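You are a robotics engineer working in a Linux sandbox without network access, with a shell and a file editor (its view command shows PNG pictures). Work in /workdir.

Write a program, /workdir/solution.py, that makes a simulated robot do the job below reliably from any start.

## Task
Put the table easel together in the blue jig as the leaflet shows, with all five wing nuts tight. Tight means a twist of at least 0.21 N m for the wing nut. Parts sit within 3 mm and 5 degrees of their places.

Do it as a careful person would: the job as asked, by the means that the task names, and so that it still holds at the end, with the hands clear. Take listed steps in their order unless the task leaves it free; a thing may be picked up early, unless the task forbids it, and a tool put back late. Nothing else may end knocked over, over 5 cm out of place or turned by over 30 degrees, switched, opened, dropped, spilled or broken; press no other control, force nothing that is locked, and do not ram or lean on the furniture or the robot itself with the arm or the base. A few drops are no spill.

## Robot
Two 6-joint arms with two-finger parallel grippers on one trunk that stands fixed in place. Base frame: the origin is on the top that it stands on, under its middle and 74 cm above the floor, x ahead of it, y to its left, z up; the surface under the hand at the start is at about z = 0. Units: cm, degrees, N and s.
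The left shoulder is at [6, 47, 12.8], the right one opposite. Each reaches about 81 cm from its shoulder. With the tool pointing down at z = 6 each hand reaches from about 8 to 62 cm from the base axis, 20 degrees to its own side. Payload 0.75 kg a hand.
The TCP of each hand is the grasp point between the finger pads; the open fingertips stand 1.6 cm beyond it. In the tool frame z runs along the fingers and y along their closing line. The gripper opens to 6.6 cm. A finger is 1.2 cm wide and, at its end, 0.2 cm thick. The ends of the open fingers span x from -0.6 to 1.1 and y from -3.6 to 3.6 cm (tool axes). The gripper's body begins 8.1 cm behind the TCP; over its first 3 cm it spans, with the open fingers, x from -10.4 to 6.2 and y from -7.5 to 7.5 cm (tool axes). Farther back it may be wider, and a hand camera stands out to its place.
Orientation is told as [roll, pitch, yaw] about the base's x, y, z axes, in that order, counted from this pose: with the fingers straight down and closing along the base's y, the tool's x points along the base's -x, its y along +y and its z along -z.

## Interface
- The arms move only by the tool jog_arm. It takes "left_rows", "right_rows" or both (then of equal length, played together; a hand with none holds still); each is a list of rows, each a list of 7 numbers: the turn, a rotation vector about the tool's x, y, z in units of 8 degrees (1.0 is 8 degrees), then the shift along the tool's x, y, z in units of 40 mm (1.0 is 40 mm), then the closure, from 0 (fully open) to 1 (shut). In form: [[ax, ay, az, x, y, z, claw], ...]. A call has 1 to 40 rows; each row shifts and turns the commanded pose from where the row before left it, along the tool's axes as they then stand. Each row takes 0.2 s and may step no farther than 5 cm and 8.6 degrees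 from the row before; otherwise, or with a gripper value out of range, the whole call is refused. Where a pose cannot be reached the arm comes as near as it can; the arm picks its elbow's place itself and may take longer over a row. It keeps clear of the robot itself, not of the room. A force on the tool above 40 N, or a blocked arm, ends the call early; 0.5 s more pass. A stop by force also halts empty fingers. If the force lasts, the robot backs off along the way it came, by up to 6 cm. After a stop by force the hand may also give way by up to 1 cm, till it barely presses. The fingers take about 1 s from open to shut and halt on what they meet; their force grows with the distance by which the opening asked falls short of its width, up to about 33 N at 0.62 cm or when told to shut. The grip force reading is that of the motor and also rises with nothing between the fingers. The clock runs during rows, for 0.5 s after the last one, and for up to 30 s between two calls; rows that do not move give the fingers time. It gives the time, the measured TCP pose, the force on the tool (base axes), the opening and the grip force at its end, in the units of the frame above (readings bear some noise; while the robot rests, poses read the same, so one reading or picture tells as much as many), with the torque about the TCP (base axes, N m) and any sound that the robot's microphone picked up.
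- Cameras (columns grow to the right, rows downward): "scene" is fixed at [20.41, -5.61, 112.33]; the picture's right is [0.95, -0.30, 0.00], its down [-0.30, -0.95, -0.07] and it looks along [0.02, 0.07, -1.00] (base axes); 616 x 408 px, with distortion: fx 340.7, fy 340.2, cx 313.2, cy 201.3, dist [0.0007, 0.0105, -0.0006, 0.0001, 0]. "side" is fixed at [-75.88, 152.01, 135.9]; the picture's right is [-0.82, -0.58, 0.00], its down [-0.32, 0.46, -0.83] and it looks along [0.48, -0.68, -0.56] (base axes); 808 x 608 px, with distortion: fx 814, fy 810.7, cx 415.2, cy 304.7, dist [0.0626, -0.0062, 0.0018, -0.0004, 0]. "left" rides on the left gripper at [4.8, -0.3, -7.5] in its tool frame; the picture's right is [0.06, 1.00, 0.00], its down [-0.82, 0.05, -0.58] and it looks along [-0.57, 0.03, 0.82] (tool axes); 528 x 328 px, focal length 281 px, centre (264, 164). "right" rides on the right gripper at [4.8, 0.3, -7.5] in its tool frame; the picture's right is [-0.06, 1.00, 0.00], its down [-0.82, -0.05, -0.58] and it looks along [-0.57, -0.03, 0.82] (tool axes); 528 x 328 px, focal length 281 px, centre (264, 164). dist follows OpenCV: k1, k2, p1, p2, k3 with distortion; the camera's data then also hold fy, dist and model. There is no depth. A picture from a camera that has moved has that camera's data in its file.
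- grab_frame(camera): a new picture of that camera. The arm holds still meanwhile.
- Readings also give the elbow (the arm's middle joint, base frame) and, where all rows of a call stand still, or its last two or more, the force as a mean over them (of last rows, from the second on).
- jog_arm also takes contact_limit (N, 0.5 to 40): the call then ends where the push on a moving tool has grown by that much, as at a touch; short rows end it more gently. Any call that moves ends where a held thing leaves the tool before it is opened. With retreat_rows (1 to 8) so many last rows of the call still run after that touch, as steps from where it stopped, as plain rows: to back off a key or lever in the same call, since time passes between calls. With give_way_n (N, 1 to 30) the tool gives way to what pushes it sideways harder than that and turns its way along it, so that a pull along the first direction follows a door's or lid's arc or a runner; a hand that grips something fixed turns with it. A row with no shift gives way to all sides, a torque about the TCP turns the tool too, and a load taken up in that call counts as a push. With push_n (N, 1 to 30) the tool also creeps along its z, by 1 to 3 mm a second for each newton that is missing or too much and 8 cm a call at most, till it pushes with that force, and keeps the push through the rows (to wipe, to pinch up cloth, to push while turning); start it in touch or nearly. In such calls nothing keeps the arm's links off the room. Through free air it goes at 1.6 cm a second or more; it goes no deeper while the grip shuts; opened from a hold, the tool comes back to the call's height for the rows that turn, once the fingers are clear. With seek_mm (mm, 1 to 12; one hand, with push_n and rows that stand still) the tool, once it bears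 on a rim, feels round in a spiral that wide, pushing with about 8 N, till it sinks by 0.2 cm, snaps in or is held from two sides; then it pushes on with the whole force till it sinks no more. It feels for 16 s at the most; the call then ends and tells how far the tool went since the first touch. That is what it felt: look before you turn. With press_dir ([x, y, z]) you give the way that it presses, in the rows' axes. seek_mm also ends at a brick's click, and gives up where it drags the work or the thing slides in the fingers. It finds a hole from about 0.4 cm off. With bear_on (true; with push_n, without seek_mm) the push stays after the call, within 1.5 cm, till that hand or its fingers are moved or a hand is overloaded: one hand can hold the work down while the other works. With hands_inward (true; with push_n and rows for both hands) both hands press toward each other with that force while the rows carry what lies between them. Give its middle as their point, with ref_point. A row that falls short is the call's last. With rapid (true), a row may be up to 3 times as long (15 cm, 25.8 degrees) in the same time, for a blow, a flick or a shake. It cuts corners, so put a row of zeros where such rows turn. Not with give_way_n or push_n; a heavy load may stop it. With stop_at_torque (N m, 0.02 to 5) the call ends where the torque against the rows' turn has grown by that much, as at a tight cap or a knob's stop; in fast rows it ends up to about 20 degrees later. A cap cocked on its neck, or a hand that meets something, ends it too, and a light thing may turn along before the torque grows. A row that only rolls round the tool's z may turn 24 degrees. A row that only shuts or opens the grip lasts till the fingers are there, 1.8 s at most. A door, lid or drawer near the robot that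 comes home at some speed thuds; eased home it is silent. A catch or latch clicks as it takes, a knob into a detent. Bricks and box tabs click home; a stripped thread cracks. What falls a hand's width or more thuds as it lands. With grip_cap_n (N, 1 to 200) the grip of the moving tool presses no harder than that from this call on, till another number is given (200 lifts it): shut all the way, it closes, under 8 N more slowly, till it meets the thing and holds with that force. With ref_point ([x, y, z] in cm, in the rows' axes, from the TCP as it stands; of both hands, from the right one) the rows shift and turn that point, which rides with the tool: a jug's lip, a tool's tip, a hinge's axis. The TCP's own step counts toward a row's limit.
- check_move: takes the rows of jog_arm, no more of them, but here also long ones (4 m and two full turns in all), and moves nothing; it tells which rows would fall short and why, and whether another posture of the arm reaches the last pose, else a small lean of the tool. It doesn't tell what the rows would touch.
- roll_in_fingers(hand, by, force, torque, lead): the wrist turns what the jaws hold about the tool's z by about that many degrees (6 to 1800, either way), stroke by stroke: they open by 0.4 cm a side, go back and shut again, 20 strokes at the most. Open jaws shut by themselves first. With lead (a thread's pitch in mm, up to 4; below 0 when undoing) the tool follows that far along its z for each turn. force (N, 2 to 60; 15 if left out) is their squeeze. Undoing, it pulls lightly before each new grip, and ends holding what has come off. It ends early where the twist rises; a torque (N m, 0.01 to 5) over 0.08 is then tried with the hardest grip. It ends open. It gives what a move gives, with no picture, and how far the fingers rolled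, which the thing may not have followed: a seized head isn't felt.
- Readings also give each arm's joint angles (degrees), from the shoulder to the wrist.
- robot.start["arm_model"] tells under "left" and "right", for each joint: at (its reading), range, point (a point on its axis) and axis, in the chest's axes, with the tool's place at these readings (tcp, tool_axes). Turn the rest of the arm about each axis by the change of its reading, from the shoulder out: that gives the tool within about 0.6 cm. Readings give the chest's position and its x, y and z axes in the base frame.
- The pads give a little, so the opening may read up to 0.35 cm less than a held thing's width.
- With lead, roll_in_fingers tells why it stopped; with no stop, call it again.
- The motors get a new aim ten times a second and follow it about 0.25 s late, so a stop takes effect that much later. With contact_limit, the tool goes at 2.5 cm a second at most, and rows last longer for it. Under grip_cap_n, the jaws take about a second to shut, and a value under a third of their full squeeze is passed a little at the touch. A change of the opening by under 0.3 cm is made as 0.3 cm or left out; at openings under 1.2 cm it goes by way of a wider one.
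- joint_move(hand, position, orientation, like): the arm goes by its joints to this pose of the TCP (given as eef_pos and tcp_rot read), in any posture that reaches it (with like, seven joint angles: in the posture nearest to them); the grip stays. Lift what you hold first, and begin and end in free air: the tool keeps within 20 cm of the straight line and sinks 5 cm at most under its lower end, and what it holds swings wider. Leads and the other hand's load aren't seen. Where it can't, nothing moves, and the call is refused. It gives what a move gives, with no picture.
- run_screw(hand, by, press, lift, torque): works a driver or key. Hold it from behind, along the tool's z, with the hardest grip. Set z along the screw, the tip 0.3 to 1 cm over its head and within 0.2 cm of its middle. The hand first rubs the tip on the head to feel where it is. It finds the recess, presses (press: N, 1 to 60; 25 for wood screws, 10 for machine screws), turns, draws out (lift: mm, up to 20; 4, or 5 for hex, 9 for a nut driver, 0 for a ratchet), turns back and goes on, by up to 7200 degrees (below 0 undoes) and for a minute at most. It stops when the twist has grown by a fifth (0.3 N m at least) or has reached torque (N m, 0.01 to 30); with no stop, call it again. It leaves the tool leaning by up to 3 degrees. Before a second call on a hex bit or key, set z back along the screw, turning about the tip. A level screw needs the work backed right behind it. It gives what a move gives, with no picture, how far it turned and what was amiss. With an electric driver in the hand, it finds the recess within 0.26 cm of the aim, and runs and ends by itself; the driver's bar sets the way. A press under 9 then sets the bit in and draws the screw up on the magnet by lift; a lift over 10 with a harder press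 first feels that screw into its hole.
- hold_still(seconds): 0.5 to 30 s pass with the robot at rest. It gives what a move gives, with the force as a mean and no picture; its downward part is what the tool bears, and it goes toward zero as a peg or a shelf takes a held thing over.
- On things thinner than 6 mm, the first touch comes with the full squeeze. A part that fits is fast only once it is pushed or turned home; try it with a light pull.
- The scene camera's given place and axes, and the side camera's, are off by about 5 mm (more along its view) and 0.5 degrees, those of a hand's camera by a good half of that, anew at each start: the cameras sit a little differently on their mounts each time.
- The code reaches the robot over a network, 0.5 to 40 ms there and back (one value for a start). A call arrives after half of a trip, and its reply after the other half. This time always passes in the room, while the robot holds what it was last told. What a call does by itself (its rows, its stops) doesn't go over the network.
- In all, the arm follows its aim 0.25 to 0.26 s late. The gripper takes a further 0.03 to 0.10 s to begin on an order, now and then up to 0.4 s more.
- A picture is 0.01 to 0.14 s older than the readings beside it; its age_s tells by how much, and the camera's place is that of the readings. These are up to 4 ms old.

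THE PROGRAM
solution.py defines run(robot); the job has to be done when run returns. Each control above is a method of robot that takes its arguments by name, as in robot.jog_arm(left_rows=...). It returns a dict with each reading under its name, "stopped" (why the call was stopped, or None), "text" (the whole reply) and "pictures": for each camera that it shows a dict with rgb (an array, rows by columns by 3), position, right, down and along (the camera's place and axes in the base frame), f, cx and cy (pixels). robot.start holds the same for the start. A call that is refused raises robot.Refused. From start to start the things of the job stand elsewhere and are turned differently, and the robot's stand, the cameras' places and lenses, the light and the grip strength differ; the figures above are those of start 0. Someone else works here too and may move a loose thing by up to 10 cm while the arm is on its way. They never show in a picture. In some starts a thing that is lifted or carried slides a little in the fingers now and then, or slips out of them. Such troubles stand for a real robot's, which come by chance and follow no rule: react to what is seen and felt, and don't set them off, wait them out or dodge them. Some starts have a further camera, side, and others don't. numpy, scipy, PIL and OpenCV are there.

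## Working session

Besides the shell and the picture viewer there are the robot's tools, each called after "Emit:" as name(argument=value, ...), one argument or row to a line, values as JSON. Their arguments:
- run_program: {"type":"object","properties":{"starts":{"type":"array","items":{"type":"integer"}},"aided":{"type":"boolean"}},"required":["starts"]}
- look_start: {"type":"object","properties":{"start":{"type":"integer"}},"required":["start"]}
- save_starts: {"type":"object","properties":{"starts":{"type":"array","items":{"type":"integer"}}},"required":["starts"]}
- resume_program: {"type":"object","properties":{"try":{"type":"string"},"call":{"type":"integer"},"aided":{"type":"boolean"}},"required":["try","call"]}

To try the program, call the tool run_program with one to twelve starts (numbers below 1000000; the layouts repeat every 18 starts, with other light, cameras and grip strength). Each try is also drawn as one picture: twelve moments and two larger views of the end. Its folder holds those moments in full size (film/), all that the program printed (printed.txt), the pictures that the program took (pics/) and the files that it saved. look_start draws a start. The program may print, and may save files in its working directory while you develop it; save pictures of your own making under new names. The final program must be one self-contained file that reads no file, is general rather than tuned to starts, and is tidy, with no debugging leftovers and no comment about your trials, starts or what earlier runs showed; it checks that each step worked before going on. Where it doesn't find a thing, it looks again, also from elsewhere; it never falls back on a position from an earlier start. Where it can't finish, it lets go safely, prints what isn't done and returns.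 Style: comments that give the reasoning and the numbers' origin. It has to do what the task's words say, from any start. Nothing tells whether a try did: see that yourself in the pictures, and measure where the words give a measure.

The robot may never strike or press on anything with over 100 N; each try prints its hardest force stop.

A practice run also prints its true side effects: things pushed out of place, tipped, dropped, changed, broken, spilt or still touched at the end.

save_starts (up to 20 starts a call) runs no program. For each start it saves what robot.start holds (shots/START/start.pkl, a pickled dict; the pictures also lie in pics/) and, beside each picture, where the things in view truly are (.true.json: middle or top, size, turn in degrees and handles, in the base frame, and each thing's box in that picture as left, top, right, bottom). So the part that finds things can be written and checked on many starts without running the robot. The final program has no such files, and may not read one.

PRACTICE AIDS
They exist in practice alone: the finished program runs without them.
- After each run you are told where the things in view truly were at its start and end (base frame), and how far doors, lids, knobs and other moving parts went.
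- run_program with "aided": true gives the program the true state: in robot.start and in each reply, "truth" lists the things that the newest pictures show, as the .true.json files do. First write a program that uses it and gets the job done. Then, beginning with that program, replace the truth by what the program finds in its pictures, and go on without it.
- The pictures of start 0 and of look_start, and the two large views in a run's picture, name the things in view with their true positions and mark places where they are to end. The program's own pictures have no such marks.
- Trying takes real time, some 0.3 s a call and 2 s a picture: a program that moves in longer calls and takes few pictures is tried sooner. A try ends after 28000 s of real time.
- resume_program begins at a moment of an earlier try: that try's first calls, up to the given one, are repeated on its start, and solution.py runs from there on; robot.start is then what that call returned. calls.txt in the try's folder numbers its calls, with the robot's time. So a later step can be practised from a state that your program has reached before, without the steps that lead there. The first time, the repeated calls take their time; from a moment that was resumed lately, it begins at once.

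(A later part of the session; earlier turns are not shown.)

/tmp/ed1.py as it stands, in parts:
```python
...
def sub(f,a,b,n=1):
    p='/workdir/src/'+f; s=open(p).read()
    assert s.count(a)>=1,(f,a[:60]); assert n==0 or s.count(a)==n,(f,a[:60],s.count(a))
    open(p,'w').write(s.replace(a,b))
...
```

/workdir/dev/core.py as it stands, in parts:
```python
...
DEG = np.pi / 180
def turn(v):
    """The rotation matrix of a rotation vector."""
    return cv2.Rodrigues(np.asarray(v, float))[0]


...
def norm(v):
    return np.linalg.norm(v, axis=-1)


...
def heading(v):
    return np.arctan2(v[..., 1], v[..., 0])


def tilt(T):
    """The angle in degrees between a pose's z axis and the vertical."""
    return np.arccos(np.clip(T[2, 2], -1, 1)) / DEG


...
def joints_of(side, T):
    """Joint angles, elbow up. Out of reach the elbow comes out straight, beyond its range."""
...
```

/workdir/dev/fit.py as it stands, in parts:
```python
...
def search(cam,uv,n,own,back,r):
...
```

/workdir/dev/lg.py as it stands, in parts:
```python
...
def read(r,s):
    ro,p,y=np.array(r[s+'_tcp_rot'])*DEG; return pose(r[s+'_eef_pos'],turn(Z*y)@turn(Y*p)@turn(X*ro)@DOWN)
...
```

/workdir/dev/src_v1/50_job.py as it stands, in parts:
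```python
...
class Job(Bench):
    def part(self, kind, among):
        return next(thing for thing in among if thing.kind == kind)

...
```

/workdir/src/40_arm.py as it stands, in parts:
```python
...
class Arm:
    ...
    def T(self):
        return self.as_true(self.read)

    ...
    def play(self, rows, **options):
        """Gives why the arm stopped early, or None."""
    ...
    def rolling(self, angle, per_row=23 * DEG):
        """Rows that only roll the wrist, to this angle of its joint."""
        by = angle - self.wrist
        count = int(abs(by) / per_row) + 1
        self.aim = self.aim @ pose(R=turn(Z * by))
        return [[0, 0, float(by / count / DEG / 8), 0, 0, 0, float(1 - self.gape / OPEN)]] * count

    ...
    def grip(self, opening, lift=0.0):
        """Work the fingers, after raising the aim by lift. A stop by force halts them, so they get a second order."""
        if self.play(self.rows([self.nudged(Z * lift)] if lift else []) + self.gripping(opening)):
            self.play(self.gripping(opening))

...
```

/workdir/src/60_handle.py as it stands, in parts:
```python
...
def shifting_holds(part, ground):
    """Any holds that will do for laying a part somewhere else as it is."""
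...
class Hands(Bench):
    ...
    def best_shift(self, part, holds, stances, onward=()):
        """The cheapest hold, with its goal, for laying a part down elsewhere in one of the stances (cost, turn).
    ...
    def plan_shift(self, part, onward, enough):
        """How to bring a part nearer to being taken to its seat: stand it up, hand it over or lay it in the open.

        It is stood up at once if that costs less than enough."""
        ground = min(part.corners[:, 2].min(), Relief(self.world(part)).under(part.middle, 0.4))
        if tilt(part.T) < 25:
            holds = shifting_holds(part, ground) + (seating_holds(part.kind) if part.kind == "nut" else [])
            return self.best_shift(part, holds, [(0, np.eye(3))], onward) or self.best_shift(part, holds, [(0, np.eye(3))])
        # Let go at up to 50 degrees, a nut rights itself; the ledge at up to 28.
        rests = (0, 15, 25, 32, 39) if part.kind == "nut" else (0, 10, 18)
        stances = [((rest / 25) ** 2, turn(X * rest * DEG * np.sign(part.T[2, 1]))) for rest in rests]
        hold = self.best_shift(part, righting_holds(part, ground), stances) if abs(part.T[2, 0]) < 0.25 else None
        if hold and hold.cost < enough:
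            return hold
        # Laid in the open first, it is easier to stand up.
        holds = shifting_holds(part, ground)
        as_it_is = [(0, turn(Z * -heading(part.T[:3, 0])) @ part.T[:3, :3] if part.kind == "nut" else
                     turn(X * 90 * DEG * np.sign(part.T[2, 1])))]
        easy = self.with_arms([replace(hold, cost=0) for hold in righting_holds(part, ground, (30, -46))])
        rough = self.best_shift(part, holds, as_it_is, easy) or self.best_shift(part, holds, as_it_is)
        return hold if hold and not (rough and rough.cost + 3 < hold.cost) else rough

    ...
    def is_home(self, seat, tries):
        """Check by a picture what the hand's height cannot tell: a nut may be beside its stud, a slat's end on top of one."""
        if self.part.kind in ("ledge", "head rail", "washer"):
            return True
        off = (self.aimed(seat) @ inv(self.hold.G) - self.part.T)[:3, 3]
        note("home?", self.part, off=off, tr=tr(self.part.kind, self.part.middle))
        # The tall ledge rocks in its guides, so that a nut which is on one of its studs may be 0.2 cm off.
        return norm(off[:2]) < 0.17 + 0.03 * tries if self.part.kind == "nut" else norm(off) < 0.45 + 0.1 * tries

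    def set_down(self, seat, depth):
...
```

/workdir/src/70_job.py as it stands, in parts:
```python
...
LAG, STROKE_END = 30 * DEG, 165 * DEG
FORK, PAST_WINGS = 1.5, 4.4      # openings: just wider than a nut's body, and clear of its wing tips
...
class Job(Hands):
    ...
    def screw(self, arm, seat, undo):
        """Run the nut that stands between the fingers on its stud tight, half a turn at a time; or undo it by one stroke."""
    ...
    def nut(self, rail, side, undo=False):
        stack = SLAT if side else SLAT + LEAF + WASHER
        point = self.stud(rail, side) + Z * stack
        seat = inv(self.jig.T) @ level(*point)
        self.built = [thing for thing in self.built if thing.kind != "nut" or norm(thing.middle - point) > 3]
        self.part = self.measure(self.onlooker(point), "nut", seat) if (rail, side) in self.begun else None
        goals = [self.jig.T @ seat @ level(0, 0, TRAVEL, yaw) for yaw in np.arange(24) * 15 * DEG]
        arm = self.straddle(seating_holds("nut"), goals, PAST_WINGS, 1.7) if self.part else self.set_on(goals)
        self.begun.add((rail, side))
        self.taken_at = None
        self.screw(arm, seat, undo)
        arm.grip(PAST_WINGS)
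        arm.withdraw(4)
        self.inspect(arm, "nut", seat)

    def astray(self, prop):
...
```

```bash
cd /workdir; grep -n "TROUBLE" runs/036_start224/notes.txt | cut -c1-200 | head -20; echo; grep -n "TROUBLE" runs/036_start252/notes.txt | cut -c1-200; echo; awk '/TROUBLE/ && /come to lie/ {print NR; exit}' runs/036_start224/notes.txt
```

```text
190:[1156|1465s] TROUBLE step=the head rail's right nut why=the nut does not come to lie as it should
274:[1617|2175s] TROUBLE step=the middle nut why=Traceback (most recent call last):
291:[1665|2240s] TROUBLE step=the middle nut why=Traceback (most recent call last):
308:[1710|2305s] TROUBLE step=the middle nut why=Traceback (most recent call last):
325:[1754|2364s] TROUBLE step=the middle nut why=Traceback (most recent call last):
345:[1803|2430s] TROUBLE step=the middle nut why=the hand does not stay over the nut
352:[1836|2475s] TROUBLE step=the middle nut why=the hand does not stay over the nut
358:[1874|2524s] TROUBLE step=the middle nut why=the hand does not stay over the nut
378:[1970|2656s] TROUBLE step=the ledge's left nut why=the hand does not stay over the nut
422:[2211|3011s] TROUBLE step=the head rail's left nut why=the hand does not stay over the nut

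166:[912|1214s] TROUBLE step=the middle nut why=the fingers did not close on the nut
213:[1141|1572s] TROUBLE step=the middle nut why=the nut does not get tight
252:[1340|1889s] TROUBLE step=the middle nut why=Traceback (most recent call last):
269:[1384|1950s] TROUBLE step=the middle nut why=Traceback (most recent call last):
287:[1434|2019s] TROUBLE step=the middle nut why=Traceback (most recent call last):
302:[1477|2074s] TROUBLE step=the middle nut why=the fork has slipped off the nut
310:[1525|2144s] TROUBLE step=the middle nut why=Traceback (most recent call last):
329:[1588|2237s] TROUBLE step=the ledge's left nut why=the right arm was stopped in row 17 (right hand): the held thing left the tool; the commanded pose is now the 
367:[1753|2502s] TROUBLE step=the head rail's left nut why=the nut is no longer where it was
378:[1810|2615s] TROUBLE step=the head rail's left nut why=no nut is to be seen
388:[1868|2730s] TROUBLE step=the head rail's left nut why=no nut is to be seen

190
```

```bash
cd /workdir; sed -n 150,200p runs/036_start224/notes.txt | cut -c1-260
```

```text
[860|1032s] stroke k=11 off=0.01,0.05,-0.05 lead=-0.18,0.39,-0.00 seen=21.28,-10.73,7.78 start=-45.00 tr=[21.5,-10.6,7.0]y118.0t0
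[867|1043s] tight k=11 M=0.55 off=0.27,-0.11,0.16 op=1.68 lean=0.56
[873|1054s] measured nut #98 score=0.82 gap=-0.03,-0.03,-0.01,-0.17,0.50,132.23 second=#97 tr=[21.5,-10.4,7.0]y-48.0t0
[873|1054s] CHECKPOINT 8 
[877|1066s] nut? nut #99 rating=2.67 score=0.79 rest=0.02 p=18.21,-34.92,0.85 tilt=78.48 roll=27.88 tr=[18.6,-34.9,0.9]y50.0t75
[877|1066s] shift nut arm=right cost=4.71 at=0.08,1.43,0.92 lean=15.00 then=15.00 rest=78.48 to=26.00,-26.00,1.89 w=2.70 open=4.50
[879|1074s] hover nut 0.65/63 #101 area=3.04 moved=0.05,0.07,0.00
[899|1092s] gripped nut short=0.04 opening=1.02 miss=0.00,-0.01,-0.01,-0.46,-0.00,0.39 pressed=0.00 F=0.40
[912|1108s] laid nut short=0.07 pressed=0.00 opening=1.02 F=5.60
[918|1123s] nut? nut #102 rating=2.16 score=0.77 rest=0.04 p=26.64,-27.14,1.96 tilt=178.19 roll=1.52 tr=[27.0,-27.0,2.0]y-53.0t180
[918|1123s] shift nut arm=right cost=0.10 at=-0.32,-0.00,0.11 lean=0.00 then=0.00 rest=178.19 to=30.00,-26.00,1.96 w=1.36 open=3.16
[920|1132s] hover nut 0.70/61 #104 area=2.04 moved=-0.04,0.01,-0.00
[937|1148s] gripped nut short=-0.04 opening=1.09 miss=-0.02,0.02,0.07,-0.07,-0.09,0.23 pressed=0.21 F=11.10
[952|1171s] laid nut short=0.01 pressed=0.00 opening=1.06 F=5.20
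[958|1186s] nut? nut #105 rating=2.23 score=0.76 rest=0.08 p=29.83,-26.02,1.95 tilt=179.04 roll=-0.91 tr=[30.2,-25.9,2.0]y180.0t180
[958|1186s] shift nut arm=right cost=0.08 at=-0.33,0.00,0.11 lean=0.00 then=0.00 rest=179.04 to=32.00,-28.00,1.95 w=1.36 open=3.16
[960|1194s] hover nut 0.71/63 #107 area=2.14 moved=-0.02,0.06,0.00
[978|1211s] gripped nut short=-0.04 opening=1.06 miss=-0.03,0.34,0.04,-0.07,-0.19,0.66 pressed=0.19 F=7.60
[992|1227s] laid nut short=-0.01 pressed=0.04 opening=1.06 F=4.40
[998|1241s] nut? nut #108 rating=2.26 score=0.80 rest=0.00 p=32.14,-28.01,1.95 tilt=179.02 roll=0.81 tr=[32.5,-27.9,2.0]y-178.0t180
[998|1241s] shift nut arm=right cost=0.09 at=-0.33,0.00,0.10 lean=0.00 then=0.00 rest=179.02 to=30.00,-26.00,1.95 w=1.36 open=3.16
[1000|1250s] hover nut 0.70/61 #110 area=2.03 moved=-0.06,0.09,-0.00
[1020|1269s] gripped nut short=-0.04 opening=1.06 miss=-0.13,-0.09,0.04,-0.14,0.02,0.02 pressed=0.23 F=4.50
[1034|1284s] laid nut short=-0.04 pressed=0.00 opening=1.06 F=3.60
[1040|1299s] nut? nut #111 rating=2.27 score=0.80 rest=0.08 p=30.11,-26.16,1.94 tilt=178.49 roll=-0.74 tr=[30.5,-26.0,2.0]y-180.0t180
[1040|1299s] shift nut arm=right cost=0.10 at=-0.33,0.01,0.11 lean=0.00 then=0.00 rest=178.49 to=34.00,-26.00,1.94 w=1.36 open=3.16
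[1042|1308s] hover nut 0.68/62 #113 area=2.09 moved=-0.03,0.04,0.00
[1059|1324s] gripped nut short=-0.02 opening=1.09 miss=-0.17,0.18,0.02,-0.27,0.00,-0.03 pressed=0.19 F=4.80
[1071|1338s] laid nut short=0.02 pressed=0.00 opening=1.09 F=2.90
[1077|1353s] nut? nut #114 rating=2.36 score=0.84 rest=0.04 p=34.02,-26.09,1.94 tilt=178.88 roll=-0.32 tr=[34.4,-26.0,2.0]y-180.0t180
[1077|1353s] shift nut arm=right cost=0.10 at=-0.33,0.01,0.10 lean=0.00 then=0.00 rest=178.88 to=34.00,-30.00,1.94 w=1.36 open=3.16
[1079|1362s] hover nut 0.74/61 #116 area=2.14 moved=-0.06,0.08,-0.00
[1097|1379s] gripped nut short=-0.02 opening=1.06 miss=-0.07,0.13,0.02,-0.11,-0.06,0.45 pressed=0.40 F=4.10
[1111|1395s] laid nut short=0.00 pressed=0.07 opening=1.06 F=3.50
[1117|1410s] nut? nut #117 rating=2.31 score=0.81 rest=0.00 p=34.01,-29.96,1.94 tilt=179.33 roll=0.56 tr=[34.4,-29.9,2.0]y180.0t180
[1117|1410s] shift nut arm=right cost=0.10 at=-0.33,0.00,0.10 lean=0.00 then=0.00 rest=179.33 to=34.00,-26.00,1.94 w=1.36 open=3.16
[1119|1419s] hover nut 0.62/61 #119 area=2.13 moved=-0.01,0.05,0.00
[1137|1436s] gripped nut short=-0.03 opening=1.06 miss=-0.11,0.18,-0.00,-0.06,-0.11,0.03 pressed=0.25 F=4.80
[1150|1450s] laid nut short=0.04 pressed=0.00 opening=1.06 F=3.70
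[1156|1465s] nut? nut #120 rating=2.31 score=0.81 rest=0.04 p=33.93,-25.90,1.93 tilt=179.23 roll=0.11 tr=[34.3,-25.8,2.0]y-180.0t180
[1156|1465s] TROUBLE step=the head rail's right nut why=the nut does not come to lie as it should
[1164|1481s] lumps at=47,-38,1 41,-43,1 24,-45,1 34,-26,1
[1168|1490s] nut? nut #122 rating=2.33 score=0.81 rest=0.08 p=33.91,-25.87,1.94 tilt=179.19 roll=-0.75 tr=[34.3,-25.8,2.0]y-180.0t180
[1168|1490s] shift nut arm=right cost=0.08 at=-0.33,0.00,0.11 lean=0.00 then=0.00 rest=179.19 to=36.00,-28.00,1.94 w=1.36 open=3.16
[1170|1499s] hover nut 0.62/61 #124 area=2.17 moved=-0.02,0.05,0.00
[1188|1516s] gripped nut short=-0.03 opening=1.09 miss=-0.07,0.24,0.02,-0.11,-0.06,0.01 pressed=0.23 F=10.30
[1201|1531s] laid nut short=-0.01 pressed=0.01 opening=1.06 F=3.00
[1207|1546s] nut? nut #125 rating=2.31 score=0.80 rest=0.08 p=36.03,-28.06,1.93 tilt=179.80 roll=-0.05 tr=[36.4,-27.9,2.0]y179.0t180
[1207|1546s] shift nut arm=right cost=0.08 at=-0.33,0.00,0.09 lean=0.00 then=0.00 rest=179.80 to=34.00,-26.00,1.93 w=1.36 open=3.16
[1209|1555s] hover nut 0.71/62 #127 area=2.15 moved=-0.07,0.09,-0.00
[1229|1574s] gripped nut short=-0.03 opening=1.09 miss=-0.20,0.12,0.02,-0.05,-0.19,0.32 pressed=0.44 F=3.80
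```

```bash
cd /workdir; sed -n 158,216p runs/036_start252/notes.txt | cut -c1-230; echo ...; sed -n 358,400p runs/036_start252/notes.txt | cut -c1-230
```

```text
[857|1128s] measured nut #92 score=0.85 gap=-0.01,-0.02,-0.01,-0.59,0.26,146.37 second=#91 tr=[39.6,-7.3,7.0]y-34.0t0
[857|1128s] CHECKPOINT 9 
[861|1140s] nut? nut #93 rating=2.42 score=0.75 rest=0.13 p=17.85,-38.28,0.58 tilt=114.43 roll=-0.28 tr=[17.2,-38.3,0.5]y-90.0t115
[882|1167s] pushing rail board short=0.03 way=2.30,-0.02,-0.00 lean=0.00 miss=0.05,0.12,-0.03,-0.31,0.37,-0.09
[888|1185s] nut? nut #95 rating=2.62 score=0.79 rest=0.13 p=17.85,-38.29,0.53 tilt=114.99 roll=-0.01 tr=[17.2,-38.3,0.5]y-90.0t115
[888|1185s] shift nut arm=right cost=2.27 at=0.11,1.66,1.07 lean=15.00 then=15.00 rest=114.99 to=30.00,-30.00,1.62 w=3.20 open=5.00
[890|1193s] hover nut 0.87/69 #97 area=3.93 moved=-0.01,-0.06,0.00
[912|1214s] gripped nut short=0.04 opening=0.00 miss=-0.09,0.06,-0.02,-0.15,0.07,0.05 pressed=0.03 F=4.60
[912|1214s] TROUBLE step=the middle nut why=the fingers did not close on the nut
[920|1226s] lumps at=33,-46,0 27,-46,0 17,-39,0
[924|1236s] nut? nut #98 rating=2.12 score=0.70 rest=0.11 p=33.41,-46.06,0.98 tilt=69.05 roll=29.46 tr=[32.8,-46.0,0.9]y148.0t70
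[924|1236s] shift nut arm=right cost=5.18 at=0.56,1.21,1.63 lean=30.00 then=30.00 rest=69.05 to=34.00,-42.00,2.04 w=2.75 open=3.95
[926|1245s] hover nut 0.81/52 #100 area=2.16 moved=-0.05,0.05,0.00
[944|1262s] gripped nut short=0.04 opening=1.07 miss=-0.09,0.17,0.05,0.05,0.15,0.36 pressed=0.09 F=4.20
[957|1278s] laid nut short=0.05 pressed=0.00 opening=1.07 F=2.60
[963|1291s] nut? nut #101 rating=2.49 score=0.83 rest=0.07 p=34.88,-42.27,1.62 tilt=115.00 roll=0.01 tr=[34.3,-42.3,1.6]y93.0t115
[963|1291s] shift nut arm=right cost=2.02 at=0.00,1.34,1.57 lean=35.00 then=55.00 rest=25.00 to=36.00,-32.00,2.18 w=3.20 open=5.00
[965|1298s] hover nut 0.74/69 #103 area=3.94 moved=0.06,-0.02,0.00
[982|1314s] gripped nut short=0.10 opening=3.08 miss=0.06,-0.23,-0.10,-0.46,0.09,-0.08 pressed=0.20 F=5.70
[996|1334s] laid nut short=0.13 pressed=0.41 opening=3.08 F=12.80
[1002|1347s] nut? nut #104 rating=2.49 score=0.88 rest=0.12 p=35.95,-31.66,1.98 tilt=0.06 roll=0.02 tr=[35.3,-31.6,2.0]y0.0t0
[1002|1347s] plan nut arm=right cost=0.34 at=0.05,0.00,1.72 lean=4.02 then=4.00 rest=0.00 to=40.23,-1.43,8.18 w=1.36 open=3.16
[1004|1355s] hover nut 0.60/58 #106 area=2.06 moved=-0.01,-0.04,0.00
[1022|1372s] gripped nut short=-0.04 opening=1.25 miss=-0.13,0.38,0.05,-0.22,0.40,0.14 pressed=0.19 F=10.50
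[1025|1378s] held nut 0.60/45 #107 marks=0.60 G=-0.07,-0.00,-0.06,-0.18,-1.36,-0.16
[1033|1385s] held nut 0.75/48 #108 marks=0.77 G=0.01,-0.00,-0.03,-0.16,-0.57,-0.36
[1047|1398s] lowered nut short=0.32 miss=-0.14,-0.00,-0.32,-0.68,0.51,0.03 force=12.30,15.90,10.20 pressed=0.68
[1048|1398s] held nut 0.80/49 #109 marks=0.82 G=0.02,0.00,-0.03,-0.12,-0.54,-0.11
[1048|1398s] home? nut off=-0.19,-0.01,-0.37 tr=[39.9,-1.2,8.4]y60.0t1
[1050|1400s] held nut 0.74/47 #110 marks=0.76 G=-0.00,0.01,-0.00,-0.17,0.23,0.15
[1057|1405s] held nut 0.82/49 #111 marks=0.84 G=0.01,0.00,-0.02,-0.13,-0.00,0.02
[1069|1416s] lowered nut short=0.37 miss=-0.04,-0.11,-0.37,-0.51,-0.17,0.09 force=11.50,15.60,10.40 pressed=0.72
[1070|1416s] held nut 0.84/49 #112 marks=0.86 G=0.01,-0.00,-0.01,-0.09,-0.08,-0.41
[1070|1416s] home? nut off=-0.07,-0.13,-0.38 tr=[39.8,-1.1,8.4]y60.0t2
[1075|1423s] settle k=1 off=-0.03,0.15,0.00 lead=-0.07,0.15,0.00
[1075|1423s] stroke k=0 off=-0.03,0.14,0.21 lead=-0.07,0.15,0.00 seen=40.30,-1.50,8.53 start=31.36 tr=[40.0,-1.2,8.4]y18.0t8
[1079|1430s] stroke k=1 off=-0.02,0.06,-0.06 lead=-0.08,0.18,0.00 seen=40.24,-1.41,8.49 start=-45.00 tr=None
[1082|1438s] stroke k=2 off=-0.01,0.10,-0.47 lead=-0.09,0.21,0.00 seen=40.24,-1.41,8.49 start=-45.00 tr=None
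[1086|1446s] stroke k=3 off=-0.01,-0.04,-0.71 lead=-0.10,0.19,0.00 seen=40.25,-1.39,8.52 start=-45.00 tr=None
[1089|1453s] stroke k=4 off=0.06,0.01,-0.60 lead=-0.09,0.19,0.00 seen=40.25,-1.39,8.52 start=-45.00 tr=None
[1092|1461s] stroke k=5 off=0.05,-0.01,-0.54 lead=-0.07,0.17,0.00 seen=40.25,-1.39,8.52 start=-45.00 tr=None
[1096|1468s] stroke k=6 off=0.00,0.04,-0.55 lead=-0.08,0.18,0.00 seen=40.24,-1.38,8.51 start=-45.00 tr=None
[1099|1476s] stroke k=7 off=0.03,0.04,-0.52 lead=-0.07,0.19,0.00 seen=40.24,-1.38,8.51 start=-45.00 tr=None
[1102|1484s] stroke k=8 off=-0.02,-0.06,-0.54 lead=-0.08,0.16,0.00 seen=40.24,-1.38,8.51 start=-45.00 tr=None
[1106|1492s] stroke k=9 off=0.05,0.01,-0.44 lead=-0.07,0.16,0.00 seen=40.26,-1.38,8.50 start=-45.00 tr=None
[1109|1499s] stroke k=10 off=0.04,-0.00,-0.67 lead=-0.06,0.15,0.00 seen=40.26,-1.38,8.50 start=-45.00 tr=None
[1112|1506s] stroke k=11 off=0.02,0.06,-0.54 lead=-0.06,0.16,0.00 seen=40.26,-1.38,8.50 start=-45.00 tr=None
[1116|1514s] stroke k=12 off=-0.05,0.00,-0.56 lead=-0.08,0.16,0.00 seen=40.23,-1.39,8.49 start=-45.00 tr=None
[1119|1522s] stroke k=13 off=0.01,0.10,-0.48 lead=-0.08,0.19,0.00 seen=40.23,-1.39,8.49 start=-45.00 tr=None
[1122|1530s] stroke k=14 off=0.06,0.03,-0.53 lead=-0.07,0.20,0.00 seen=40.23,-1.39,8.49 start=-45.00 tr=None
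[1126|1538s] stroke k=15 off=0.07,0.01,-0.52 lead=-0.04,0.20,0.00 seen=40.25,-1.37,8.50 start=-45.00 tr=None
[1129|1545s] stroke k=16 off=0.04,-0.01,-0.52 lead=-0.04,0.19,0.00 seen=40.25,-1.37,8.50 start=-45.00 tr=None
[1132|1553s] stroke k=17 off=0.02,-0.01,-0.40 lead=-0.03,0.18,0.00 seen=40.25,-1.37,8.50 start=-45.00 tr=None
[1136|1560s] stroke k=18 off=0.05,-0.06,-0.46 lead=-0.02,0.15,0.00 seen=40.26,-1.38,8.52 start=-45.00 tr=None
[1139|1568s] stroke k=19 off=-0.01,-0.00,-0.51 lead=-0.03,0.14,0.00 seen=40.26,-1.38,8.52 start=-45.00 tr=None
[1141|1572s] TROUBLE step=the middle nut why=the nut does not get tight
[1149|1586s] lumps at=44,-9,2
[1153|1594s] measured nut #114 score=0.21 gap=-0.03,-0.02,-0.05,-0.24,-0.60,139.86 second=#113 tr=None
[1157|1604s] nut? nut #115 rating=2.57 score=0.80 rest=0.05 p=26.81,-46.24,0.87 tilt=75.41 roll=27.16 tr=[26.2,-46.2,0.9]y-126.0t75
...
[1727|2456s] stroke k=12 off=0.01,0.06,-0.44 lead=0.14,0.01,0.00 seen=22.69,7.81,7.77 start=-45.00 tr=[22.0,7.9,7.0]y-57.0t0
[1733|2464s] tight k=12 M=0.47 off=-0.30,0.10,0.03 op=1.70 lean=1.16
[1739|2475s] measured nut #169 score=0.82 gap=-0.01,-0.05,0.01,0.24,-0.54,32.24 second=#168 tr=[22.0,7.8,7.0]y-148.0t0
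[1739|2475s] CHECKPOINT 11 
[1747|2485s] lumps at=44,-7,2
[1751|2494s] nut? nut #170 rating=1.57 score=0.78 rest=0.48 p=44.02,-7.38,3.03 tilt=92.81 roll=57.14 tr=[43.1,-8.6,2.1]y74.0t115
[1751|2494s] lumps at=44,-9,2
[1751|2494s] shift nut arm=right cost=14.13 at=1.42,0.31,1.25 lean=12.00 then=12.00 rest=92.81 to=36.00,-26.00,2.52 w=2.30 open=3.50
[1753|2502s] hover nut 0.24/37 #172 area=0.42 moved=0.55,-0.49,-0.00
[1753|2502s] TROUBLE step=the head rail's left nut why=the nut is no longer where it was
[1761|2519s] lumps at=44,-8,2
[1769|2528s] lumps at=44,-7,2
[1773|2537s] nut? nut #173 rating=1.41 score=0.63 rest=1.21 p=44.30,-8.00,2.61 tilt=116.09 roll=3.09 tr=[43.1,-8.6,2.1]y74.0t115
[1773|2537s] lumps at=44,-8,2 43,-10,2 37,-10,2
[1777|2548s] nut? nut #175 rating=0.33 score=0.33 rest=0.47 p=38.00,-8.81,5.00 tilt=57.72 roll=54.07 tr=[39.6,-7.7,7.0]y-34.0t0
[1781|2558s] nut? nut #177 rating=1.37 score=0.73 rest=0.77 p=43.66,-8.79,2.13 tilt=114.99 roll=0.04 tr=[43.1,-8.6,2.1]y74.0t115
[1781|2558s] lumps at=36,-6,2 44,-8,2 43,-10,2
[1785|2568s] nut? nut #179 rating=0.49 score=0.49 rest=0.10 p=36.37,-7.30,4.68 tilt=149.14 roll=18.52 tr=None
[1789|2578s] nut? nut #181 rating=1.36 score=0.67 rest=0.80 p=43.57,-8.55,4.91 tilt=115.01 roll=0.01 tr=[43.1,-8.6,2.1]y74.0t115
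[1789|2578s] lumps at=36,-6,2 44,-8,2 43,-10,2
[1810|2615s] TROUBLE step=the head rail's left nut why=no nut is to be seen
[1827|2640s] lumps at=44,-7,2
[1831|2649s] nut? nut #183 rating=1.44 score=0.66 rest=1.04 p=44.23,-8.01,2.39 tilt=115.38 roll=4.32 tr=[43.1,-8.6,2.1]y74.0t115
[1831|2649s] lumps at=44,-8,2
[1835|2660s] nut? nut #185 rating=1.51 score=0.76 rest=0.83 p=44.13,-7.37,3.04 tilt=91.53 roll=59.15 tr=[43.1,-8.6,2.1]y74.0t115
[1835|2660s] lumps at=44,-8,2 37,-10,2 43,-10,2
[1839|2672s] nut? nut #187 rating=0.59 score=0.55 rest=0.61 p=38.76,-9.79,4.68 tilt=0.00 roll=-0.00 tr=[39.6,-7.7,7.0]y-34.0t0
[1843|2682s] nut? nut #189 rating=1.49 score=0.87 rest=0.97 p=43.50,-8.69,4.84 tilt=120.48 roll=0.67 tr=[43.1,-8.6,2.1]y74.0t115
[1843|2682s] lumps at=36,-6,2 44,-8,2 43,-10,2
[1847|2693s] nut? nut #191 rating=0.48 score=0.40 rest=0.52 p=37.81,-7.28,5.18 tilt=114.99 roll=0.01 tr=[39.6,-7.7,7.0]y-34.0t0
[1868|2730s] TROUBLE step=the head rail's left nut why=no nut is to be seen
[1885|2756s] lumps at=44,-7,2
[1889|2764s] nut? nut #193 rating=1.55 score=0.78 rest=0.25 p=43.73,-8.38,2.26 tilt=116.39 roll=6.52 tr=[43.1,-8.6,2.1]y74.0t115
[1889|2764s] shift nut arm=right cost=4.61 at=0.14,1.14,0.58 lean=15.00 then=15.00 rest=116.39 to=36.00,-26.00,1.75 w=3.18 open=3.98
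[1891|2772s] hover nut 0.67/72 #195 area=2.29 moved=0.09,-0.17,0.00
[1914|2793s] gripped nut short=0.14 opening=3.10 miss=0.06,0.13,-0.26,-0.10,-0.06,-0.07 pressed=0.89 F=0.30
[1927|2809s] laid nut short=-0.02 pressed=0.00 opening=3.10 F=4.30
[1933|2822s] nut? nut #196 rating=2.60 score=0.73 rest=0.16 p=35.97,-26.13,1.62 tilt=115.01 roll=-0.01 tr=[35.3,-26.0,1.6]y3.0t115
[1933|2822s] shift nut arm=right cost=2.30 at=-0.00,1.37,1.47 lean=30.00 then=53.01 rest=32.00 to=36.00,-30.00,2.20 w=3.20 open=5.00
[1935|2832s] hover nut 0.62/69 #198 area=3.91 moved=-0.03,0.11,0.00
[1953|2849s] gripped nut short=0.09 opening=3.08 miss=-0.13,-0.09,-0.09,-0.47,0.34,0.21 pressed=0.27 F=4.10
[1966|2866s] laid nut short=0.10 pressed=0.00 opening=3.08 F=5.90
[1972|2880s] nut? nut #199 rating=2.40 score=0.79 rest=0.16 p=35.86,-29.42,1.98 tilt=0.04 roll=0.03 tr=[35.2,-29.3,2.0]y-4.0t0
```

```bash
cd /workdir; cat > dev/t61.py <<'EOF'
import glob,re,numpy as np
rows=[]
for d in sorted(glob.glob('/workdir/runs/03[3-6]_*')):
    L=open(d+'/notes.txt').read().split('\n')
    for i,l in enumerate(L):
        if 'home? nut' in l:
            off=[float(x) for x in re.search(r'off=(\S+)',l)[1].split(',')]
            tr=re.search(r'tr=\[(.*?)\]y\S+t(\d+)',l)
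            low=next(x for x in L[i::-1] if 'lowered' in x)
            short=float(re.search(r'short=(\S+)',low)[1]); F=re.search(r'force=(\S+)',low)[1]; pr=re.search(r'pressed=(\S+)',low)[1]
            nxt=L[i+1]
            acc=' stroke ' in nxt or ' settle ' in nxt
            out=next((x for x in L[i+1:] if ' tight ' in x or 'TROUBLE' in x or 'home?' in x),'')
            res=re.search(r'tight k=\d+',out)[0] if ' tight ' in out else out[out.find('why='):][:40] if 'TROUBLE' in out else 'again'
            z=float(tr[1].split(',')[2]) if tr else np.nan
            rows.append((off[2],d[-12:],l.split(']')[0],round(np.hypot(*off[:2]),2),short,z,F,pr,acc,res))
rows.sort()
print(len(rows))
for r in rows[:34]: print(*r)
print('...')
for r in rows[34:]:
    if r[8] and 'tight' not in r[9]: print(*r)
print(np.percentile([r[0] for r in rows if r[8] and 'tight' in r[9]],[1,5,25,50,75,95,99]))
import collections
print(collections.Counter((r[5],r[8],'tight' in r[9]) for r in rows))
EOF
python dev/t61.py; tail -5 runs/036_start252/printed.txt | cut -c1-300
```

```text
127
-0.38 036_start252 [1070|1416s 0.15 0.37 8.4 11.50,15.60,10.40 0.72 True why=the nut does not get tight
-0.37 036_start252 [1048|1398s 0.19 0.32 8.4 12.30,15.90,10.20 0.68 False again
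-0.29 035_start214 [765|886s 0.27 0.3 7.8 1.90,2.50,10.50 0.31 False again
-0.28 036_start232 [604|711s 0.23 0.28 7.8 1.00,1.80,10.10 0.49 False again
-0.28 036_start234 [1053|1395s 0.22 0.25 8.4 10.90,14.60,11.00 0.39 False again
-0.26 035_start207 [1407|1764s 0.09 0.07 8.2 5.00,8.90,10.60 0.39 True tight k=11
-0.23 035_start200 [1329|1730s 0.09 0.26 7.6 5.00,11.60,11.10 0.55 True why=the fork has slipped off the nut
-0.2 036_start221 [1508|2026s 0.05 0.16 7.6 4.20,17.50,10.70 0.38 True tight k=12
-0.19 035_start213 [1169|1608s 0.1 0.14 7.6 7.30,15.90,9.40 1.00 True tight k=12
-0.17 035_start204 [1243|1612s 0.05 0.15 8.2 3.40,6.60,9.90 0.48 True tight k=12
-0.17 036_start222 [1456|1989s 0.06 0.12 7.6 2.60,8.30,8.20 0.70 True why=the jig is no longer where it was
-0.15 036_start222 [1052|1385s 0.12 0.08 8.2 5.70,6.40,10.60 0.44 True tight k=12
-0.15 036_start228 [1410|1927s 0.04 0.02 7.6 -0.10,-0.30,8.60 1.92 True tight k=12
-0.15 036_start232 [632|735s 0.04 0.13 7.6 0.50,-0.60,13.40 0.27 True tight k=11
-0.14 035_start210 [1065|1468s 0.06 0.07 7.6 4.30,12.90,8.30 1.18 True tight k=12
-0.14 036_start222 [1944|2692s 0.08 0.09 7.6 10.90,14.20,8.80 0.48 True tight k=12
-0.14 036_start222 [896|1113s 0.01 0.08 7.6 -1.80,-0.80,8.70 0.42 True tight k=11
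-0.14 036_start252 [1682|2356s 0.13 0.03 7.6 5.10,17.60,10.80 0.27 True tight k=12
-0.13 035_start199 [1041|1380s 0.04 0.1 8.2 12.40,15.20,9.00 0.41 True tight k=12
-0.13 035_start214 [1099|1398s 0.11 0.13 8.2 1.90,2.50,9.20 2.10 True tight k=12
-0.13 036_start234 [1545|2106s 0.04 0.13 7.6 3.90,11.30,10.20 0.81 True tight k=12
-0.12 035_start198 [1377|1879s 0.06 0.09 7.6 5.10,17.70,10.10 0.85 True tight k=12
-0.12 035_start199 [1366|1856s 0.03 0.09 7.6 5.10,15.80,10.70 0.33 True tight k=12
-0.12 035_start199 [833|1063s 0.01 0.05 7.6 4.30,5.10,9.60 0.26 True tight k=11
-0.12 035_start202 [1291|1872s 0.01 0.02 7.6 10.40,-12.50,9.30 1.42 False tight k=12
-0.12 035_start206 [1180|1621s 0.07 0.1 7.6 3.50,11.70,9.30 0.38 True why=the fork has slipped off the nut
-0.12 036_start216 [1687|2330s 0.04 0.1 7.6 6.10,18.70,8.70 0.52 True why=the jig is no longer where it was
-0.12 036_start252 [1278|1763s 0.09 0.11 8.2 11.50,15.20,9.40 0.28 True tight k=12
-0.11 035_start206 [1032|1390s 0.04 0.09 8.2 4.80,8.10,11.90 0.41 True tight k=12
-0.1 035_start210 [764|993s 0.01 0.09 7.6 6.20,7.00,10.90 0.39 True tight k=11
-0.1 036_start224 [1557|2056s 0.15 -0.0 8.2 8.20,10.90,8.60 1.21 True tight k=12
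-0.1 036_start230 [1618|2272s 0.06 0.1 7.6 5.10,7.30,8.60 1.26 True tight k=12
-0.1 036_start232 [773|958s 0.03 0.14 7.6 9.10,7.00,10.70 0.32 True tight k=11
-0.1 036_start234 [1072|1411s 0.09 0.11 8.2 12.80,16.40,8.20 0.27 True tight k=14
...
-0.04 036_start224 [1962|2642s 0.06 0.04 7.6 4.90,14.10,8.10 0.97 True why=the hand does not stay over the nut
-0.02 035_start198 [771|914s 0.09 0.04 7.6 -0.30,-0.30,12.30 0.31 True why=practice: break off
0.03 035_start207 [1027|1187s 0.04 -0.05 7.6 -0.10,2.10,12.50 0.22 True why=practice: break off
[-0.2594 -0.15   -0.09   -0.05   -0.01    0.0495  0.0899]
Counter({(7.6, True, True): 79, (8.2, True, True): 22, (7.6, False, True): 8, (7.6, True, False): 7, (7.6, False, False): 4, (8.4, False, False): 2, (7.8, False, False): 2, (8.2, False, True): 2, (8.4, True, True): 1})
Trouble with the middle nut: 'yaw'.
Trouble with the ledge's left nut: the right arm was stopped in row 17 (right hand): the held thing left the tool; the commanded pose is now the measured one.
Trouble with the head rail's left nut: the nut is no longer where it was.
Trouble with the head rail's left nut: no nut is to be seen.
Trouble with the head rail's left nut: no nut is to be seen.
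```

```bash
cd /workdir; cp -r src src_036; cat /tmp/ed1.py; cat > /tmp/e40.py <<'EOF'
exec(open('/tmp/ed1.py').read())
sub('70_job.py','''        self.screw(arm, seat, undo)
        arm.grip(PAST_WINGS)
''','''        self.screw(arm, seat, undo)
        # A wrist that is still wound up as the fingers open loses that part of its command, and every later row its aim.
        arm.play(arm.rolling(joints_of(arm.side, arm.read)[5] - LAG / 3))
        arm.grip(PAST_WINGS)
''')
sub('60_handle.py','''        # The tall ledge rocks in its guides, so that a nut which is on one of its studs may be 0.2 cm off.
        return norm(off[:2]) < 0.17 + 0.03 * tries if self.part.kind == "nut" else norm(off) < 0.45 + 0.1 * tries
''','''        if self.part.kind != "nut":
            return norm(off) < 0.45 + 0.1 * tries
        # The tall ledge rocks in its guides, so a nut on one of its studs may be 0.2 cm off; one on a stud's rim is also too high.
        return norm(off[:2]) < 0.17 + 0.03 * tries and norm(off) < 0.3 + 0.01 * tries
''')
sub('60_handle.py','''        holds = shifting_holds(part, ground)
        as_it_is = [(0, turn(Z * -heading(part.T[:3, 0])) @ part.T[:3, :3] if part.kind == "nut" else
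                     turn(X * 90 * DEG * np.sign(part.T[2, 1])))]
''','''        holds = shifting_holds(part, ground)
        if tilt(part.T) > 160:      # a nut that stands on its wings is let go aslant, so that it topples
            return self.best_shift(part, holds, [(0, turn(X * s * 155 * DEG)) for s in (1, -1)])
        as_it_is = [(0, turn(Z * -heading(part.T[:3, 0])) @ part.T[:3, :3] if part.kind == "nut" else
                     turn(X * 90 * DEG * np.sign(part.T[2, 1])))]
''')
EOF
python /tmp/e40.py; grep -n "tilt(goal) < 45" -B8 -A4 src/60_handle.py | head -30; cat dev/t51.py; grep -n "def find_nut" -A48 src/35_find.py
```

```text
import re
def sub(f,a,b,n=1):
    p='/workdir/src/'+f; s=open(p).read()
    assert s.count(a)>=1,(f,a[:60]); assert n==0 or s.count(a)==n,(f,a[:60],s.count(a))
    open(p,'w').write(s.replace(a,b))
def between(f,a,b,new):
    p='/workdir/src/'+f; s=open(p).read(); i=s.index(a); j=s.index(b,i) if b else len(s)
    open(p,'w').write(s[:i]+new+s[j:])
335-        """Put the held part down at goal. One that is to right itself is let go just short of the ground."""
336-        arm, part = self.hold.arm, self.part
337-        self.carry(raised(goal, 2))
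338-        beyond = 0.2 if self.hold.firm else -0.05
339-        short = arm.sink(raised(goal, -beyond) @ self.hold.G, 0.2, 0.3)
340-        note("laid", part, short=short - beyond, pressed=arm.pressed, opening=arm.opening, F=arm.force[2])
341-        self.let_go()
342-        part.T = raised(part.T, beyond - short)
343:        if tilt(goal) < 45 and abs(goal[2, 0]) < 0.01:
344-            part.T = level(*part.T[:2, 3], part.corners[:, 2].min(), heading(part.T[:3, 0]))
345-        self.loose.append(part)
346-
347-    def fetch(self, kind, goals):
exec(open('/workdir/dev/dry.py').read().split("if __name__")[0].replace("def one(n):\n    b=make(n);","def one(n,b):\n    ").replace("for name,step,*args in b.steps()[4:]:","for name,step,*args in [('n',b.fetch,'nut',[b.jig.T@level(9,0,7.3,y) for y in AROUND])]:").replace("     t0=","    t0="))
def case(k):
    rs=np.random.RandomState(k); n=[0,5,14,0,10,16,14,12,1,9][k%10]; b=make(n)
    off=np.r_[rs.uniform(-.9,.9,2),0]
    for t in b.world(): t.T=moved(t.T,off)
    b.room.jig=b.jig.T[:2,3]
    nuts=[t for t in b.loose if t.kind=='nut']; nut=min(nuts,key=lambda t:norm(t.middle[:2]-(6,-47)))
    b.loose=[Thing('lump',level(*t.middle[:2],t.corners[:,2].min())) for t in nuts if t is not nut]+[nut]
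    for _ in range(100):
        T=moved(nut.T,np.r_[rs.uniform(-.4,.4,2),0,0,0,rs.uniform(-20,20)*DEG],nut.middle)
        if len(sys.argv)>3:
            T=moved(nut.T,np.r_[rs.uniform(6,50)-nut.middle[0],rs.uniform(-54,-18)-nut.middle[1],0,0,0,rs.uniform(-180,180)*DEG],nut.middle)
            r=Relief(b.world(nut)); c=app(T,nut.shape.corners); h=r.under(c)
            if h.max()-h.min()>.1 or h.max()>1.2 or norm(c[:,:2]-(6,-47)).min()<10.5 or not b.room.on_table(c).all(): continue
            T=raised(T,-r.headroom(c))
        if Relief(b.boards).headroom(app(T,nut.shape.corners))>-.15: break
    nut.T=T; p=nut.middle.round(1)
    return f'{k} {p} r{norm(p[:2]-(6,-47)):.1f} '+one(n,b)
from multiprocessing import Pool
for s in Pool(2).imap(case,range(int(sys.argv[1]),int(sys.argv[2]))): print(s,flush=True)
198:def find_nut(point, views, world):
199-    """The wing nut near a point, or None: the turns whose silhouettes match best in close views, refined on the edges."""
200-    shape = SHAPES["nut"]
201-    windows = [Window(view, point, world) for view in views]
202-    axes = np.vstack([window.axes for window in windows])
203-    rated = []
204-    for turns, slack in ((RESTING_TURNS, 0.5), (ALL_TURNS, 10)):
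205-        tried = []
206-        for R in sorted(turns, key=lambda R: -sum(window.match(shape, R)[0] for window in windows))[:50]:
207-            if len(tried) == 3 or any(same_turn(R, other) for other in tried):
208-                continue
209-            tried.append(R)
210-            shifts = np.concatenate([window.match(shape, R)[1] for window in windows])
211-            shift = np.linalg.solve(axes.T @ axes + 0.003 * np.eye(3), axes.T @ shifts)
212-            nut = Thing("nut", pose(point + shift - R @ shape.middle, R))
213-            # The views disagree by a millimetre or two; each is moved to agree with the rest.
214-            agreeing = [copy(view) for view in views]
215-            for view, window, rest in zip(agreeing, windows, (axes @ shift - shifts).reshape(-1, 2)):
216-                view.T = moved(view.T, rest @ window.axes)
217-            fit = Fit([(view, nut) for view in agreeing], world, (0.2, 0.2, 0.2, slack, slack, 10), (6, 4, 3, 3, 2, 2))
218-            area = np.mean([window.match(shape, nut.T[:3, :3])[0] for window in windows])
219-            # It must rest on something that does not merely overhang it; edges beneath it are known to about 4 mm.
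220-            relief = Relief([thing for thing in world if thing.corners[:, 2].min() < nut.middle[2]])
221-            lift = np.clip(0, -relief.headroom(nut.corners, -0.4), -relief.headroom(nut.corners, 0.4))
222-            nut.T = raised(nut.T, lift)
223-            # A silhouette covers 2 to 4 cm2. Of two poses that fit alike, the resting one is the likelier.
224-            rated.append((fit.score + area / 2 + 0.08 * (slack < 1), fit.score, norm(axes @ shift - shifts), nut))
225-    rating, score, disagreement, nut = max(rated, key=lambda entry: entry[0])
226-    note("nut?", nut, views[0], rating=rating, score=score, rest=disagreement, p=nut.middle, tilt=tilt(nut.T), roll=np.arcsin(nut.T[2, 0]) / DEG, tr=tr("wing nut", nut.middle))
227-    return nut if rating > 1 and score > 0.3 and disagreement < 0.6 else None
228-
229-
230-def find_rings(view, point, reach, count):
231-    """The pixels where the view best shows a washer's two rims, within reach of a point at the same height."""
232-    plan = Plan(point[:2] - reach - 1, point[:2] + reach + 1, 0.08)
233-    slope_x, slope_y = np.nan_to_num(np.gradient(plan.gather(view, view.tones, point[2]), axis=(0, 1)))
234-    # An edge's direction as a complex number of twice its angle, so that either side may be the brighter.
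235-    # Its size is near 1 for any step well above the grain.
236-    slope = slope_x + 1j * slope_y
237-    edges = (slope ** 2).sum(2) / ((abs(slope) ** 2).sum(2) + 0.008 ** 2)
238-    dx, dy = np.mgrid[-14:15, -14:15] * plan.cell
239-    rims = []
240-    for radius in (WASHER_RADIUS, 0.3):
241-        ring = np.exp(-((np.hypot(dx, dy) - radius) / 0.1) ** 2)
242-        ring = ring * np.exp(2j * np.arctan2(dy, dx)) / ring.sum()
243-        rims.append(sum(cv2.filter2D(part(edges), -1, part(ring)) for part in (np.real, np.imag)))
244-    score, pixels = rims[0] + np.minimum(*rims), []
245-    for _ in range(count):
246-        cell = np.unravel_index(score.argmax(), score.shape)
```

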